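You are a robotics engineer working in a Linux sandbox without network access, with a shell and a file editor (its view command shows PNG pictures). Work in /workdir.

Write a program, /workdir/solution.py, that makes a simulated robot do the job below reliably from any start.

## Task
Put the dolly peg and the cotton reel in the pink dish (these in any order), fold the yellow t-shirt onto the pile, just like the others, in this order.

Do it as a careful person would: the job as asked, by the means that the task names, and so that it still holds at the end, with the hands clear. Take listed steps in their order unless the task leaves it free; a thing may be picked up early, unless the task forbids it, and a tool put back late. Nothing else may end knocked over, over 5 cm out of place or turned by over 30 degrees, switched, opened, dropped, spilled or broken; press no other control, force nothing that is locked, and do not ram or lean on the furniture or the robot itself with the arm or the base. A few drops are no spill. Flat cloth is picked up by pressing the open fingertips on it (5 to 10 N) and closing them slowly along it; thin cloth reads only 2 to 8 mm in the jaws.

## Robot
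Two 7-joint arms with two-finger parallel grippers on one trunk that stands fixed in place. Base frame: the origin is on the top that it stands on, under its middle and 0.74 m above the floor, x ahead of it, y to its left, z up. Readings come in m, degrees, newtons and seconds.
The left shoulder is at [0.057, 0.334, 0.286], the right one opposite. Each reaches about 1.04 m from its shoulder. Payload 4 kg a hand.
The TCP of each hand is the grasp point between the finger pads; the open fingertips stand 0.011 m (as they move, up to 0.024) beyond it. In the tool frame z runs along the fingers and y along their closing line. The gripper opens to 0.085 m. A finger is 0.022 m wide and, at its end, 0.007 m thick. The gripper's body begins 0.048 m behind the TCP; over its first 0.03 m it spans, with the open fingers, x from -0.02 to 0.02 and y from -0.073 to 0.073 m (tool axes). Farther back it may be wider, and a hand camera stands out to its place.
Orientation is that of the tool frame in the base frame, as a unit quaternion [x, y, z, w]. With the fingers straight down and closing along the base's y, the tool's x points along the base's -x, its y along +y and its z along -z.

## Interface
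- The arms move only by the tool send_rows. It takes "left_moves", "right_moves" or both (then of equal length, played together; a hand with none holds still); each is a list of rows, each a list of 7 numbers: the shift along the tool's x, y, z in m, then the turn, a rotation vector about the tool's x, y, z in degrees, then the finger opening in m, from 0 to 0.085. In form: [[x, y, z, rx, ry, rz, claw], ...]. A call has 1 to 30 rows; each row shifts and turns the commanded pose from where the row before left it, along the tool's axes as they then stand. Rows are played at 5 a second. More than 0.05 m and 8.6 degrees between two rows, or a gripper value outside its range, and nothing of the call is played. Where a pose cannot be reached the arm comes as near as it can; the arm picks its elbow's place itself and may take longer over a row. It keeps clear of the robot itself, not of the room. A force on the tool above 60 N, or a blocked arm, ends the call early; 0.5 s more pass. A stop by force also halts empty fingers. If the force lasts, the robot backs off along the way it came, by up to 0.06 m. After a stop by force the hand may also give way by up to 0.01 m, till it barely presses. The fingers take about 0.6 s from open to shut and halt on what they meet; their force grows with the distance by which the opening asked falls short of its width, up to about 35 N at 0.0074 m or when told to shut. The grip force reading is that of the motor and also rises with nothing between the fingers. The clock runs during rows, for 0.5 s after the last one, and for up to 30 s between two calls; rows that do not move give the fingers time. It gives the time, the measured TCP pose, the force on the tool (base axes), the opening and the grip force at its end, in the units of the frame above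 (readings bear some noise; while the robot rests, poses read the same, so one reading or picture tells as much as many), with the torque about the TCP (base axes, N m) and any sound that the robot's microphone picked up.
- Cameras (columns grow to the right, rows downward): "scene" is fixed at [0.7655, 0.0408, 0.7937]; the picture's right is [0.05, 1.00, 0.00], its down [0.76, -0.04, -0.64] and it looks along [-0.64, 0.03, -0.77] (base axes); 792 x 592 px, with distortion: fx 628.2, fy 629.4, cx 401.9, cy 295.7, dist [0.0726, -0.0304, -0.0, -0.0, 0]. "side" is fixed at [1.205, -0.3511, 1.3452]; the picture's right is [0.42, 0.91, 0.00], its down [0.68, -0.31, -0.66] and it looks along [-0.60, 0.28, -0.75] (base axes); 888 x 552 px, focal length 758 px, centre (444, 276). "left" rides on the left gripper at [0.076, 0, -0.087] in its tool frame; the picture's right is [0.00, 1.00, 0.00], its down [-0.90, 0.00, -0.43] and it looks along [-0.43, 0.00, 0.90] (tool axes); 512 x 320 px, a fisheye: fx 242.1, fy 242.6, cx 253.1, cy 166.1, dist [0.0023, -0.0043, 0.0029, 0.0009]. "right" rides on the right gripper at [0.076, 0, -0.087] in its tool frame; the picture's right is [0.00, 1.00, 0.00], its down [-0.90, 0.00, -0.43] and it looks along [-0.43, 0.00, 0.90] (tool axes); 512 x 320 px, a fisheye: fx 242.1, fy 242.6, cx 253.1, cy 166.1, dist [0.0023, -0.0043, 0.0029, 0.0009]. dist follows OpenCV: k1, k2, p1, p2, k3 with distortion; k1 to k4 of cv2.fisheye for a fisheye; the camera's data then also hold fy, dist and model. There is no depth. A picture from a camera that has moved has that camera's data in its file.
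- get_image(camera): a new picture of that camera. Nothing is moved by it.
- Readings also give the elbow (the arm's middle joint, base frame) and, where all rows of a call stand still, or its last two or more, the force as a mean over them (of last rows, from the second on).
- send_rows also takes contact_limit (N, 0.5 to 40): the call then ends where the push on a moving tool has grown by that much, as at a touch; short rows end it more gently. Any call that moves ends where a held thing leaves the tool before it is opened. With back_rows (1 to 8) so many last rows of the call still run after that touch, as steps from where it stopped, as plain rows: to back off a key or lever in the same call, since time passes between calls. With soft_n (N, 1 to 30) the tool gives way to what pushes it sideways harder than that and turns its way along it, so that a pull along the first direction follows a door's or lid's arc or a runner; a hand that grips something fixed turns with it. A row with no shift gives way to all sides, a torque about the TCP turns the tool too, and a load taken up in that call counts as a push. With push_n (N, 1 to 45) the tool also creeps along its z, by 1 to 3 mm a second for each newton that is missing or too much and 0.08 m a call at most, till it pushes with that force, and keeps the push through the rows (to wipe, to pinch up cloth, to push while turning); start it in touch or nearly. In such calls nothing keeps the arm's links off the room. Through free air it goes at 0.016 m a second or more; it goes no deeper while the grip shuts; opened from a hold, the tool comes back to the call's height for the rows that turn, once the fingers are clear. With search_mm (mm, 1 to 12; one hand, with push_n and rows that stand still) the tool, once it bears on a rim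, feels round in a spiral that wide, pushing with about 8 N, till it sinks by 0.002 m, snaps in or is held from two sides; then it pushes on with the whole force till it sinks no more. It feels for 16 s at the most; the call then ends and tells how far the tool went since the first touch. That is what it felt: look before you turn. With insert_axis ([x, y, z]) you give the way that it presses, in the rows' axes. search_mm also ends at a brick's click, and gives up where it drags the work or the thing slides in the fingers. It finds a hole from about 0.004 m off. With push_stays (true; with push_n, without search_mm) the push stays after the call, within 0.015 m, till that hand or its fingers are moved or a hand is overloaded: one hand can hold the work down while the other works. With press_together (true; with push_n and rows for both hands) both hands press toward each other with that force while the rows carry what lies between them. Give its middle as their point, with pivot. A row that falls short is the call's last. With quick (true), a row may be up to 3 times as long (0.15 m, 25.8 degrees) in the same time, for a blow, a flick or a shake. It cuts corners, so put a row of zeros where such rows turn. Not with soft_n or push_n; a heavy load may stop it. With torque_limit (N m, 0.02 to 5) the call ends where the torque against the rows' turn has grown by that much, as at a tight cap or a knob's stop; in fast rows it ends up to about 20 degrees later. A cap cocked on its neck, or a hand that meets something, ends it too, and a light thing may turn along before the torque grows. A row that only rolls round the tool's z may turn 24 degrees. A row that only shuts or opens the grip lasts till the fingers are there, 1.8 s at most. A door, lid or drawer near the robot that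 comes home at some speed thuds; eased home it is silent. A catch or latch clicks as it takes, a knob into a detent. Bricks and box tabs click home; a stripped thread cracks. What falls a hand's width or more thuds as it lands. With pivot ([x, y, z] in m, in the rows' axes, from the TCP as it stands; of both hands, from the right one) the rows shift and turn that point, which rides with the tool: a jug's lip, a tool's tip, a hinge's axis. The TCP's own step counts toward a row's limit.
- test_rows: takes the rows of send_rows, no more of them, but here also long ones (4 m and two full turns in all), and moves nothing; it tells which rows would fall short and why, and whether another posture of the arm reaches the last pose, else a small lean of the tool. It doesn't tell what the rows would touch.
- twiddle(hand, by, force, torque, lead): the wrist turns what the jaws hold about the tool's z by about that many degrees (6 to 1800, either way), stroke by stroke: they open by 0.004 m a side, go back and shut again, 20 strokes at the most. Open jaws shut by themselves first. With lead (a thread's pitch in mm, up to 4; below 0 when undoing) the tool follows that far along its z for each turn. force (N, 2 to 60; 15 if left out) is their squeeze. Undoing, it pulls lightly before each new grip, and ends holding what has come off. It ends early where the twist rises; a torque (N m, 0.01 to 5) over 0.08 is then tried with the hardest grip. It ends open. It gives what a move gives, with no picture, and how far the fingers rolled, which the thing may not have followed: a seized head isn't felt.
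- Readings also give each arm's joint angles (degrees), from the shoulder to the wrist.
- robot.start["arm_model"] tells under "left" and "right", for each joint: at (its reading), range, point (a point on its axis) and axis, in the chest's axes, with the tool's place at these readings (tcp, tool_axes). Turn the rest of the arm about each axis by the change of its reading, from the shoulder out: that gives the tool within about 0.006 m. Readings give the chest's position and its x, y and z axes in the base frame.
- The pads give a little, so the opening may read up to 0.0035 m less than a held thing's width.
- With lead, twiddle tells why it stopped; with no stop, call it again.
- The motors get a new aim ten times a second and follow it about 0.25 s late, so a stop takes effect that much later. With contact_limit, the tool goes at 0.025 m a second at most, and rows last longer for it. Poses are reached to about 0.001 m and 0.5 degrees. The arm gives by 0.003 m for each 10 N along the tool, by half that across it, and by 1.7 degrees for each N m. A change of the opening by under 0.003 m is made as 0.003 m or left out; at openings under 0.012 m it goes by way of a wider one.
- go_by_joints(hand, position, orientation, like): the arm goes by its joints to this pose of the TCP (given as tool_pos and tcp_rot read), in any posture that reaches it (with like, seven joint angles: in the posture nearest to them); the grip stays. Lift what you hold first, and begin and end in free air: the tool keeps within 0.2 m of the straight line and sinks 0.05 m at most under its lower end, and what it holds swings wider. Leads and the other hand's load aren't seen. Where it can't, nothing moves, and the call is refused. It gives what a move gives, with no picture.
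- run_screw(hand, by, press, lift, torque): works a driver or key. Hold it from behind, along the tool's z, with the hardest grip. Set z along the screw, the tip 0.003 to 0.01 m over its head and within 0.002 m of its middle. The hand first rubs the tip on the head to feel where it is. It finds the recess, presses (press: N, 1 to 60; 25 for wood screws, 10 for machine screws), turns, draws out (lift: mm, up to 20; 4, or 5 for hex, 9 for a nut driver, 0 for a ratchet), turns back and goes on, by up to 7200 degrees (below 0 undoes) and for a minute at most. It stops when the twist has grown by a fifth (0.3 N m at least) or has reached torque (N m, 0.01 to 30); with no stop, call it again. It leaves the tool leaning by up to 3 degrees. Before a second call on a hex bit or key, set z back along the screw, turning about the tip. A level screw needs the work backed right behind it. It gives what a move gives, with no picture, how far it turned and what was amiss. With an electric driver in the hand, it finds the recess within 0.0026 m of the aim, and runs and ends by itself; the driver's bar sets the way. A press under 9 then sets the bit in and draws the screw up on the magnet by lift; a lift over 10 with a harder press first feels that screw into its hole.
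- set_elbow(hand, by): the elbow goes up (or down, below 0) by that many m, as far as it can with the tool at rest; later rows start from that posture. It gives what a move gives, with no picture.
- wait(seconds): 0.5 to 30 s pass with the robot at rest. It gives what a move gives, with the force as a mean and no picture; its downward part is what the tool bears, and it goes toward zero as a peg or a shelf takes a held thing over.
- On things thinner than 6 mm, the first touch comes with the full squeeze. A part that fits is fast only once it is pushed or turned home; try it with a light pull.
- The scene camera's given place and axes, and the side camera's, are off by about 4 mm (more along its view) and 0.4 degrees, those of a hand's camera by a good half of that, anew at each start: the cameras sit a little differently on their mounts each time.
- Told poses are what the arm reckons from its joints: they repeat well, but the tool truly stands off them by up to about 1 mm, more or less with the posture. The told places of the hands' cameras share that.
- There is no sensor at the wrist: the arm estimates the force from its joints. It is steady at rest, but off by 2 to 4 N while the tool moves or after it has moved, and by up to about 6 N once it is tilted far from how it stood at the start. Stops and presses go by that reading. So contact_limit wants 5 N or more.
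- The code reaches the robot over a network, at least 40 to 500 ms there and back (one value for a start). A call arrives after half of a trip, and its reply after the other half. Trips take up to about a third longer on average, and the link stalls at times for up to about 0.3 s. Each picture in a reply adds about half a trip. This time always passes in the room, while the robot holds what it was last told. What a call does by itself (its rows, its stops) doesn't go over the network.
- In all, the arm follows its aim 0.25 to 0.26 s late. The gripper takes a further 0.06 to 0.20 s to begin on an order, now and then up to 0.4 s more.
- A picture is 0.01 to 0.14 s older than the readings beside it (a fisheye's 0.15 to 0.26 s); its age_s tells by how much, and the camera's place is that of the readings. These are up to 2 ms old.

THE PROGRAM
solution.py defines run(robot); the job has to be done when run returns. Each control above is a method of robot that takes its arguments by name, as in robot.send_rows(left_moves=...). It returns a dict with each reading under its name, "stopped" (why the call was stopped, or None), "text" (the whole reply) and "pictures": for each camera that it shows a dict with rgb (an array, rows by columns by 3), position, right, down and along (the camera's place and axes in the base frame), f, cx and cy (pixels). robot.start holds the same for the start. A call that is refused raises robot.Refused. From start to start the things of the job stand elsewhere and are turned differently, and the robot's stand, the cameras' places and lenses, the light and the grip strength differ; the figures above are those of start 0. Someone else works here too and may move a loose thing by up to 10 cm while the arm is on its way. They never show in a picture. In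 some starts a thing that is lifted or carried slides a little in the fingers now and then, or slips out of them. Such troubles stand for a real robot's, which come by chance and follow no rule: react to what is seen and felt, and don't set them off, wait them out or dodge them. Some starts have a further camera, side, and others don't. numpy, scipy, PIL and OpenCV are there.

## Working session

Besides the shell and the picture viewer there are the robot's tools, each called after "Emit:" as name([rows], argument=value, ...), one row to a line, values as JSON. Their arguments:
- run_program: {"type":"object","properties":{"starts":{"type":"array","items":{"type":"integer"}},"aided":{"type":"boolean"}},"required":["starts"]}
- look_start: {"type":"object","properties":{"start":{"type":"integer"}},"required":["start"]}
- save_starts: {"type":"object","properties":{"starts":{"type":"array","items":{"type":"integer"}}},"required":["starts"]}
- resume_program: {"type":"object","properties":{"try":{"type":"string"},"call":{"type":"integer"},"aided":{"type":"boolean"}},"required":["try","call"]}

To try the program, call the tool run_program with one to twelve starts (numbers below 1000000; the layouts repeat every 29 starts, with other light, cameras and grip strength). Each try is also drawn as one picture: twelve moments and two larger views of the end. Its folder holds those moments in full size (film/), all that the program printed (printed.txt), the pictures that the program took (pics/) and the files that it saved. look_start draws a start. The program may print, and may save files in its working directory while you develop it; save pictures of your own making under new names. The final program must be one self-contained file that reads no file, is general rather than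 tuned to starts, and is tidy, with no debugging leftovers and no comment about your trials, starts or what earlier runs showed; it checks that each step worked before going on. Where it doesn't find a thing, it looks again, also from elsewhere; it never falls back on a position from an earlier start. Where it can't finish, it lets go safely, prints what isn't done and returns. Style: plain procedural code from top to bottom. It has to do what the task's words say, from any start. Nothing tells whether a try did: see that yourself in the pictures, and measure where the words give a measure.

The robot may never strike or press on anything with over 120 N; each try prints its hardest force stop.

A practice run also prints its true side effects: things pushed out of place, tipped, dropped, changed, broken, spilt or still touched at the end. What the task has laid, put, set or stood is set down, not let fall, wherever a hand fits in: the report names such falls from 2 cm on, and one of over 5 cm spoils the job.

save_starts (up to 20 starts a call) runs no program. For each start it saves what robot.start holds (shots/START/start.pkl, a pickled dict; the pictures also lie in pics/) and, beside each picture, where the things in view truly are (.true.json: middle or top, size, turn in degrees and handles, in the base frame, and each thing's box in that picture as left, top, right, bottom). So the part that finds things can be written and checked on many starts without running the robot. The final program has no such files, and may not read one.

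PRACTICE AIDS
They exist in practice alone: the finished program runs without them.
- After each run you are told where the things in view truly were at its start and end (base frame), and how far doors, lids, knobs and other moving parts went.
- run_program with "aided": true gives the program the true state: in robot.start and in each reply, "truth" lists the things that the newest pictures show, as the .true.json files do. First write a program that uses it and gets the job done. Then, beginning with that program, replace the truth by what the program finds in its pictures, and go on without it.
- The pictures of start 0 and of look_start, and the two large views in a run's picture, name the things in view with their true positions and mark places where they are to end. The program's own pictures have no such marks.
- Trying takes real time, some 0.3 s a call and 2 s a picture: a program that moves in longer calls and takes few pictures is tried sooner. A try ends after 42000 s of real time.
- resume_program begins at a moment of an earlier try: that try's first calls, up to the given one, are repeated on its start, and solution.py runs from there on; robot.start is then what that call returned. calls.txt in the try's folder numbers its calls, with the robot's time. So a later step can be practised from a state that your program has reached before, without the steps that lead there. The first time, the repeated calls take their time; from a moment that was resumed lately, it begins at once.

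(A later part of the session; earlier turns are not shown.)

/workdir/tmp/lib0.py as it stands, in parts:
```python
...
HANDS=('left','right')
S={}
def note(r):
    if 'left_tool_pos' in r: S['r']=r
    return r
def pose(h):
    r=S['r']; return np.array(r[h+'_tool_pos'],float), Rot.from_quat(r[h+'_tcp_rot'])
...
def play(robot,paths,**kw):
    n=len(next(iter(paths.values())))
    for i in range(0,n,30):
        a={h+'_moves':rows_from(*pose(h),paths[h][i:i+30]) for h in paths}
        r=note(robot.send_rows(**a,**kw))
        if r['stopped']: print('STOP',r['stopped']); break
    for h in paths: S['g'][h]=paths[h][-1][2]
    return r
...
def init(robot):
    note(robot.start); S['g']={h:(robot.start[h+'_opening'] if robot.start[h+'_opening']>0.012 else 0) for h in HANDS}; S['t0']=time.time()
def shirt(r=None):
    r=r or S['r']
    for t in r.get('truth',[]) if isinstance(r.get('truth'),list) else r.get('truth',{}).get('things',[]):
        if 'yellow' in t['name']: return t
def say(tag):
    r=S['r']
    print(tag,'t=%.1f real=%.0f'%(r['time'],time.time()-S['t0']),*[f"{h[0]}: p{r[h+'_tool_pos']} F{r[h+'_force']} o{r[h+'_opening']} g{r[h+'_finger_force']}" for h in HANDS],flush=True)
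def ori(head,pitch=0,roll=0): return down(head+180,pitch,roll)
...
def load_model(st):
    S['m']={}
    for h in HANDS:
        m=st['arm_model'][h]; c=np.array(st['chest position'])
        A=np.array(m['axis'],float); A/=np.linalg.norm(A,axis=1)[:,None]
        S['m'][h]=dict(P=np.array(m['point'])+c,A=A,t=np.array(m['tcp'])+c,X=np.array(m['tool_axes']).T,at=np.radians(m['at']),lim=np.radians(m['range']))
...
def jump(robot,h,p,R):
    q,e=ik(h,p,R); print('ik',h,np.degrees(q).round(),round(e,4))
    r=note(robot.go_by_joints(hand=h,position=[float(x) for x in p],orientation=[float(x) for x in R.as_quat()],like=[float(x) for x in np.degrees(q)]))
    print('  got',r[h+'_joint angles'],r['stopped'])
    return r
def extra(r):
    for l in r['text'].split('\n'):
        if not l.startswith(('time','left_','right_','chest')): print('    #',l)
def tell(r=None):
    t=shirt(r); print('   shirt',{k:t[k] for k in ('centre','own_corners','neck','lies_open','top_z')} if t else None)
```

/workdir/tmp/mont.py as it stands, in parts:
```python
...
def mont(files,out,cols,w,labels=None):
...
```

View /workdir/tmp/b.png

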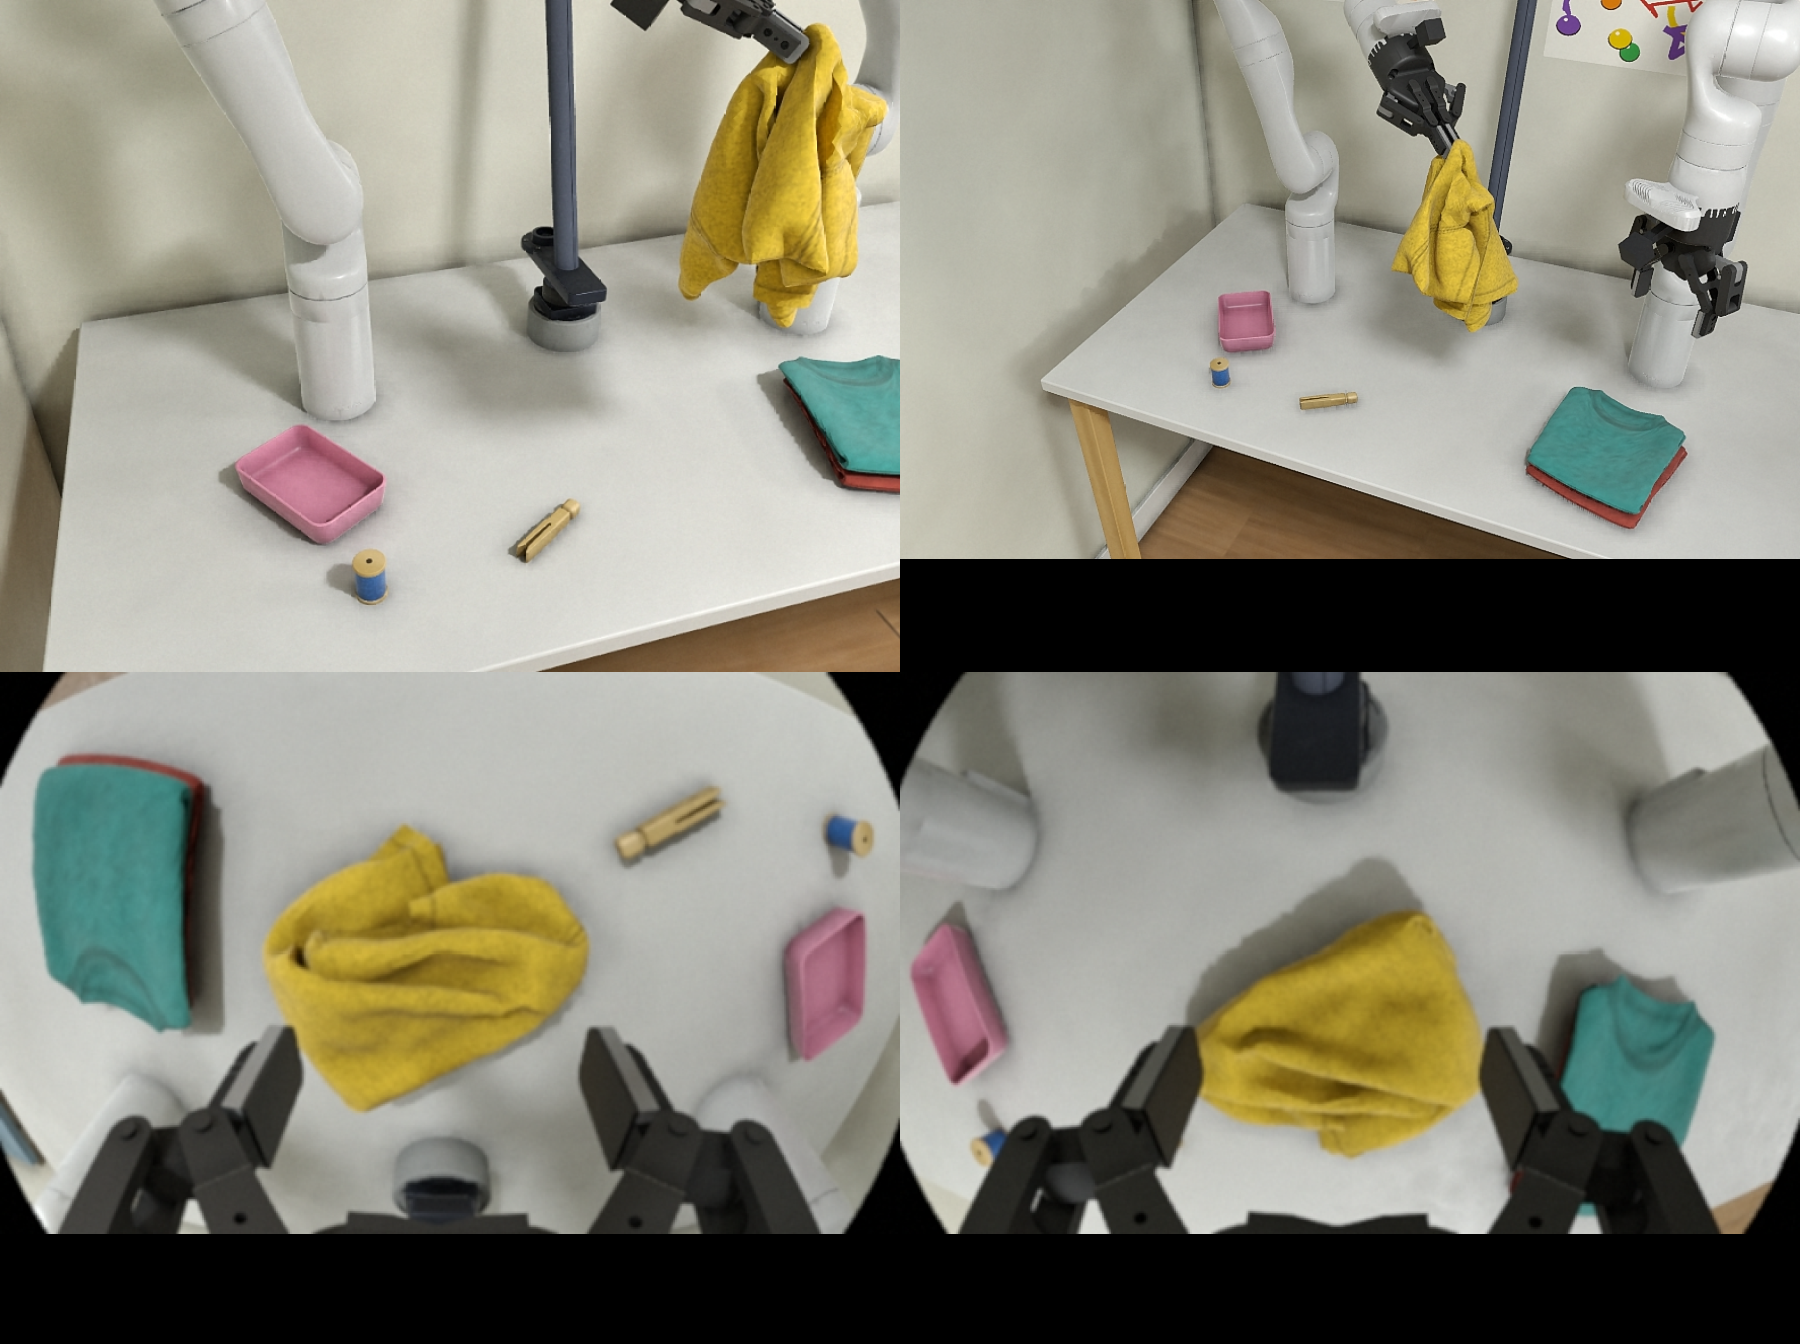

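```bash
cd /workdir; cat > tmp/cam.py <<'E'
import numpy as np,cv2,json,glob,pickle
def project(c,P):
    d=np.asarray(P,float)-np.asarray(c['position'])
    x,y,z=d@np.asarray(c['right']),d@np.asarray(c['down']),d@np.asarray(c['along'])
    k=c.get('dist',[0]*5)
    if c.get('model')=='fisheye':
        r=np.hypot(x,y)+1e-9; t=np.arctan2(r,z); t2=t*t
        s=t*(1+t2*(k[0]+t2*(k[1]+t2*(k[2]+t2*k[3]))))/r; u,v=x*s,y*s; ok=t<1.08
    else:
        ok=z>.02; z=np.maximum(z,.02); u,v=x/z,y/z; r2=u*u+v*v; ok&=r2<1.2; s=1+r2*(k[0]+r2*k[1]); u,v=u*s,v*s
    u=u*c['f']+c['cx']; v=v*c.get('fy',c['f'])+c['cy']
    return np.where(ok,u,-9),np.where(ok,v,-9)
def load(f):
    c=json.load(open(f[:-4]+'.json')); c['rgb']=cv2.imread(f)[...,::-1].copy(); return c
def ortho(c,x0,x1,y0,y1,res,z=0,img=None):
    X,Y=np.meshgrid(np.arange(x0,x1,res),np.arange(y0,y1,res),indexing='ij')
    u,v=project(c,np.stack([X,Y,X*0+z],-1))
    return cv2.remap(c['rgb'] if img is None else img,u.astype('f4'),v.astype('f4'),cv2.INTER_LINEAR)
E
cat > tmp/t.py <<'E'
import sys; sys.path.insert(0,'tmp')
from cam import *; from mont import mont
ims=[]
for i in range(29):
    d=pickle.load(open(f'shots/{i}/start.pkl','rb'))['pictures']
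    out=None
    for n in ('scene','side','left','right'):
        o=ortho(d[n],-.4,.7,-1.1,1.1,.005)
        out=o if out is None else np.where((out.sum(2)<200)[...,None]&(o.sum(2)>200)[...,None],o,out)
    out=np.ascontiguousarray(out[...,::-1])
    for x in (0,.5): cv2.line(out,(0,int((x+.4)/.005)),(440,int((x+.4)/.005)),(255,0,0),1)
    for y in (-.5,0,.5): cv2.line(out,(int((y+1.1)/.005),0),(int((y+1.1)/.005),220),(255,0,0),1)
    ims.append(out)
mont(ims,'tmp/a.png',4,440,list(range(29)))
E
python3 tmp/t.py
```

```text
(no output)
```

View /workdir/tmp/a.png

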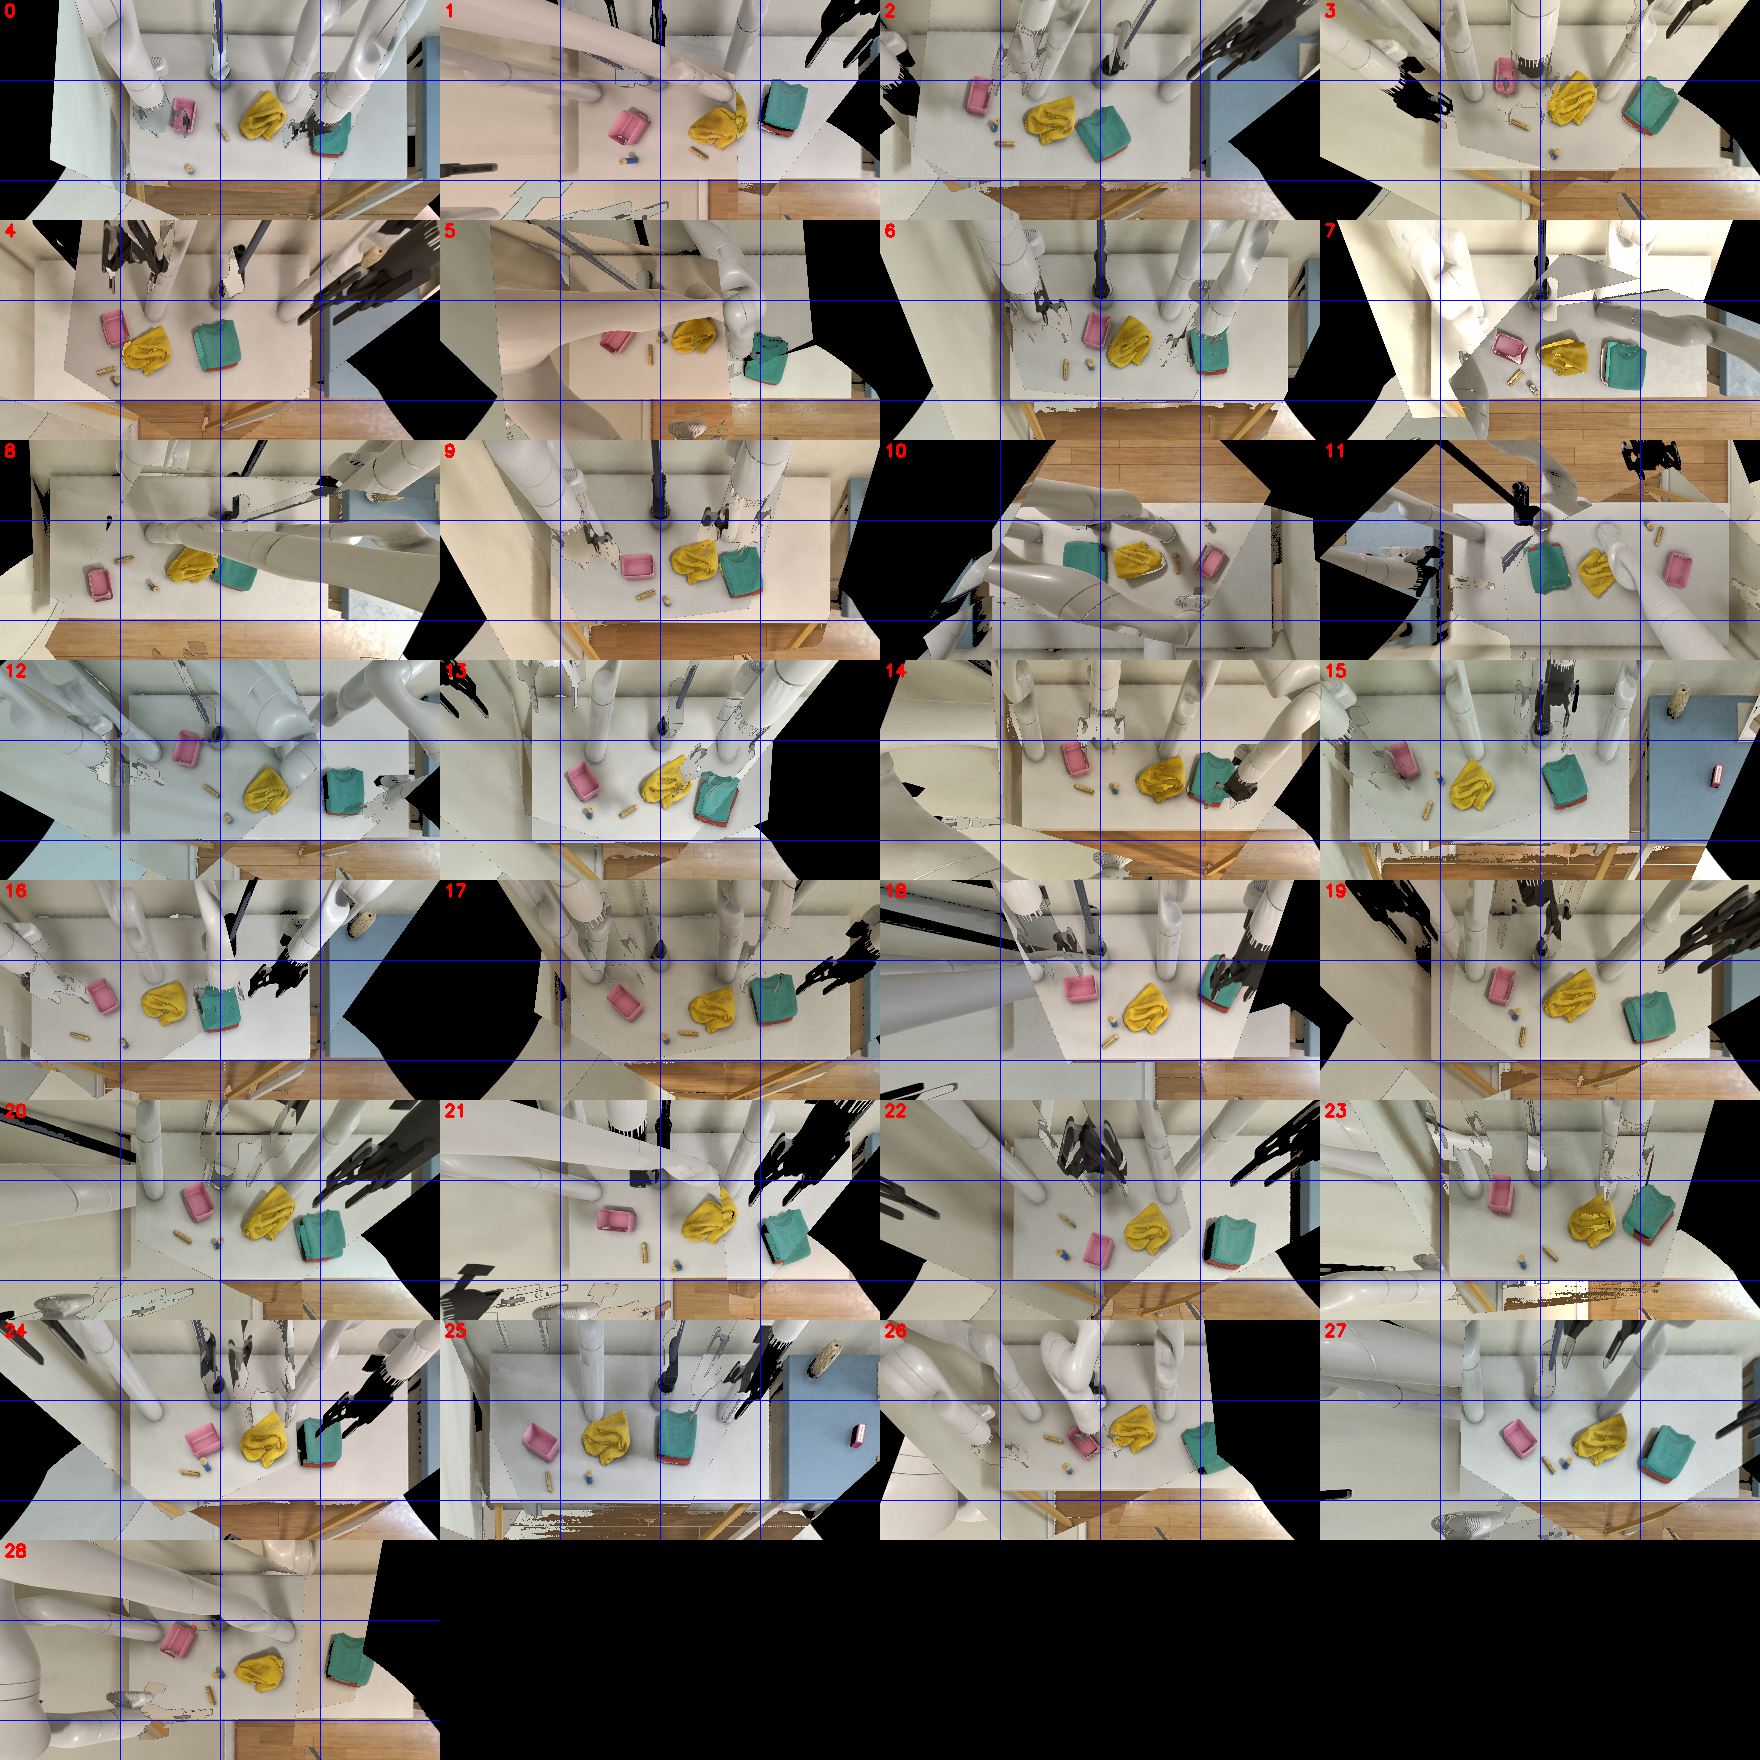

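```bash
cd /workdir; cat >> tmp/lib0.py <<'E'
exec(open('/workdir/tmp/cam.py').read())
import os
BASE={'left':np.array([.06,.33]),'right':np.array([.06,-.33])}
def azim(h,p): d=np.array(p[:2])-BASE[h]; return np.degrees(np.arctan2(d[1],d[0]))
def planar(r,z,t):
    t=np.radians(t); wr=r-.31*np.sin(t); wz=z+.31*np.cos(t)-.286; d=np.hypot(wr,wz)
    c=(d*d-.4208**2-.3143**2)/(2*.4208*.3143); q4=np.arccos(np.clip(c,-1,1))
    q2=np.arctan2(wr,wz)-np.arctan2(.3143*np.sin(q4),.4208+.3143*np.cos(q4))
    return np.degrees(q2),np.degrees(q4),np.degrees(np.pi-t-q2-q4),wr
def tilt(h,p):
    r=np.linalg.norm(np.array(p[:2])-BASE[h]); t=np.arange(-45,100,.5)
    q2,q4,q6,wr=planar(r,p[2],t); bad=np.maximum(q4-136,0)+np.maximum(22-q4,0)+np.maximum(abs(q6)-106,0)+300*np.maximum(.13-wr,0)
    return t[np.argmin(bad*50+abs(t))]
def aim(h,p,head):
    a=np.radians(azim(h,p)); return Rot.from_rotvec(np.radians(tilt(h,p))*np.array([np.sin(a),-np.cos(a),0]))*ori(head)
def heading(h):
    p,R=pose(h); z=R.apply([0,0,1]); ax=np.cross(z,[0,0,-1]); s=np.linalg.norm(ax)
    x=(Rot.from_rotvec(ax/max(s,1e-9)*np.arctan2(s,-z[2]))*R).apply([1,0,0]); a=azim(h,p)
    return a+(np.degrees(np.arctan2(x[1],x[0]))-a+180)%360-180
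def best_head(h,p,head): a=azim(h,p); return a+(head-a+90)%180-90
def go(robot,step=.04,**kw):
    # each hand: list of (position, heading or None, opening or None)
    W={h:kw.pop(h) for h in HANDS if h in kw}; cur={}; paths={h:[] for h in W}
    for h in W:
        p,R=pose(h); hd=heading(h); cur[h]=(p,hd,S['g'][h],aim(h,p,hd).inv()*R)
    last={h:pose(h) for h in W}
    for i in range(len(next(iter(W.values())))):
        def at(h,s):
            p,hd,g,off=cur[h]; q,hq,gq=W[h][i]; q=p if q is None else np.array(q,float); hq=hd if hq is None else hq
            x=p+(q-p)*s; return x,aim(h,x,hd+(hq-hd)*s)*Rot.from_rotvec(off.as_rotvec()*(1-s)),g if gq is None else gq,hd+(hq-hd)*s
        ss=np.linspace(0,1,25); fine={h:[at(h,s) for s in ss] for h in W}
        cost=np.r_[0,np.cumsum([max(max(np.linalg.norm(f[k+1][0]-f[k][0])/step,np.degrees((f[k][1].inv()*f[k+1][1]).magnitude())/7.5) for f in fine.values())+1e-6 for k in range(24)])]
        n=int(np.ceil(cost[-1]))
        for h in W:
            sl=Slerp(ss,Rot.concatenate([f[1] for f in fine[h]]))
            for s in np.interp(np.arange(1,n+1)/n*cost[-1],cost,ss):
                x,_,g,hd=at(h,s); paths[h].append((x,sl(min(s,1)),g))
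            cur[h]=(x,hd,g,Rot.identity())
    r=play(robot,paths,**kw)
    for k in r:
        if 'reach' in k: print('   #',k,r[k])
    return r
def yellow(rgb):
    hsv=cv2.cvtColor(rgb,cv2.COLOR_RGB2HSV); return ((hsv[...,0]>=19)&(hsv[...,0]<=36)&(hsv[...,1]>150)&(hsv[...,2]>35)).astype('u1')*255
def snap(robot,c,tag=''):
    r=robot.get_image(camera=c); p=r['pictures'][c]; S['truth']=r.get('truth'); S['n']=S.get('n',0)+1
    cv2.imwrite('v%02d_%s_%s.png'%(S['n'],tag,c),p['rgb'][...,::-1]); json.dump({k:(v.tolist() if hasattr(v,'tolist') else v) for k,v in p.items() if k!='rgb'},open('v%02d_%s_%s.json'%(S['n'],tag,c),'w'))
    return p
def table_points(c,z=.004):
    m=ortho(c,0,.7,-.7,.7,.002,z,yellow(c['rgb']))>127
    m=cv2.morphologyEx(m.astype('u1'),cv2.MORPH_OPEN,np.ones((3,3))); n,l,st,_=cv2.connectedComponentsWithStats(m)
    return np.argwhere(l==1+np.argmax(st[1:,4]))*.002+[0,-.7]
def pinch(robot,h,p,head,w=.04,F=8,top=.02):
    go(robot,**{h:[([p[0],p[1],top+.09],head,w),([p[0],p[1],top+.024],head,w)]}); say('over')
    note(robot.send_rows(**{h+'_moves':[[0]*6+[w]]*5},push_n=F)); say('push')
    r=note(robot.send_rows(**{h+'_moves':[[0]*6+[float(g)] for g in (.75*w,.5*w,0)]},push_n=F)); S['g'][h]=0; say('shut'); extra(r)
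def thing(n,r=None): return next(t for t in (r or S['r'])['truth'] if t['name']==n)
E
cat > solution.py <<'E'
exec(open('/workdir/tmp/lib0.py').read())
def run(robot):
    init(robot); load_model(robot.start); st=robot.start
    k=int(os.getcwd().split('start')[-1])//29
    print('variant',k)
    go(robot,left=[([.42,.2,.3],None,None)])
    jump(robot,'left',[.42,.2,.3],ori(-20)); jump(robot,'right',[.39,-.3,.25],ori(0))
    d=np.array(thing('pink dish',st)['centre'])
    for n,off in (('dolly peg',.025),('cotton reel',-.02)):
        t=thing(n,st); c=np.array(t['centre']); peg='peg' in n
        hd=best_head('right',c,t['yaw'] if peg else 0); z=.027 if peg else .034
        go(robot,right=[([c[0],c[1],.12],hd,.06),([c[0],c[1],z],hd,.06)]); go(robot,right=[(None,None,0)]); say(n)
        a=np.radians(121); q=d[:2]+(off*.8*np.array([np.cos(a),np.sin(a)]) if peg else off*np.array([np.cos(a),np.sin(a)]))
        hd=best_head('right',q,31)
        q=d[:2]+np.array([np.cos(a),np.sin(a)])*(.035 if peg else -.025)+(0 if not peg else 0)
        if peg: q=d[:2]+.022*np.array([np.cos(a),np.sin(a)]); hd=best_head('right',q,31); 
        go(robot,right=[([c[0],c[1],.1],None,0),([q[0],q[1],.1],hd,0),([q[0],q[1],z+.006],hd,0)]); go(robot,right=[(None,None,.03 if peg else .045)]); go(robot,right=[([q[0],q[1],.15],None,None)]); say('put')
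    t=thing('yellow t-shirt',st); c=np.array(t['centre'])
    p,top=[(t['corners'][2],.015),(t['own_corners'][2],.035),(t['corners'][1],.035),(t['corners'][2],.015)][k%4]
    p=np.array(p); u=(p-c)[:2]; u/=np.linalg.norm(u)
    if k%4==1: u=np.array([0,1.])
    w,F,across=[(.04,8,True),(.04,8,False),(.03,6,True)][k//4%3]
    def take(h,p,u,top=.015):
        q=p[:2]-u*(.022 if across else .012); a=np.degrees(np.arctan2(u[1],u[0]))
        pinch(robot,h,q,best_head(h,q,a if across else a+90),w,F,top)
    take('right',p,u,top)
    q=pose('right')[0]
    go(robot,right=[([q[0],q[1]-.03,.2],None,0),([.36,.0,.55],40,0),([.38,.08,.68],50,0)],left=[([.42,.3,.3],None,None)]*2+[([.5,.45,.3],0,None)]); say('hang'); tell()
    snap(robot,'side','hang'); snap(robot,'scene','hang')
    t=shirt(); low=min(c[2] for c in t['own_corners']); L=.68-low
    go(robot,right=[([.36,.09,L-.02],50,0),([.36,-.26,max(L-.42,.12)],20,0)],left=[(None,None,None),([.38,.14,.25],-20,.085)]); say('laid'); tell()
    P=table_points(snap(robot,'left','laid')); snap(robot,'scene','laid')
    tip=P[np.argmax(P[:,1])]; near=P[np.linalg.norm(P-tip,axis=1)<.04]; u=tip-near.mean(0); u/=np.linalg.norm(u); print('tip',tip,u)
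    take('left',tip,u)
    a=pose('left')[0]; D=L-.06
    go(robot,left=[([a[0],a[1],.15],None,0),([.42,D/2-.08,.48],-20,0)],right=[([.38,-.26,.3],None,0),([.42,-D/2-.08,.48],20,0)]); say('spread'); tell()
    snap(robot,'side','diag'); snap(robot,'scene','diag')
    go(robot,left=[([.46,D/2-.08,.33],-20,0),([.2,D/2-.08,.1],-30,0)],right=[([.46,-D/2-.08,.33],20,0),([.24,-D/2-.08,.1],20,0)]); say('laid2'); tell()
    snap(robot,'side','laid2'); snap(robot,'scene','laid2')
E
```

```text
(no output)
```

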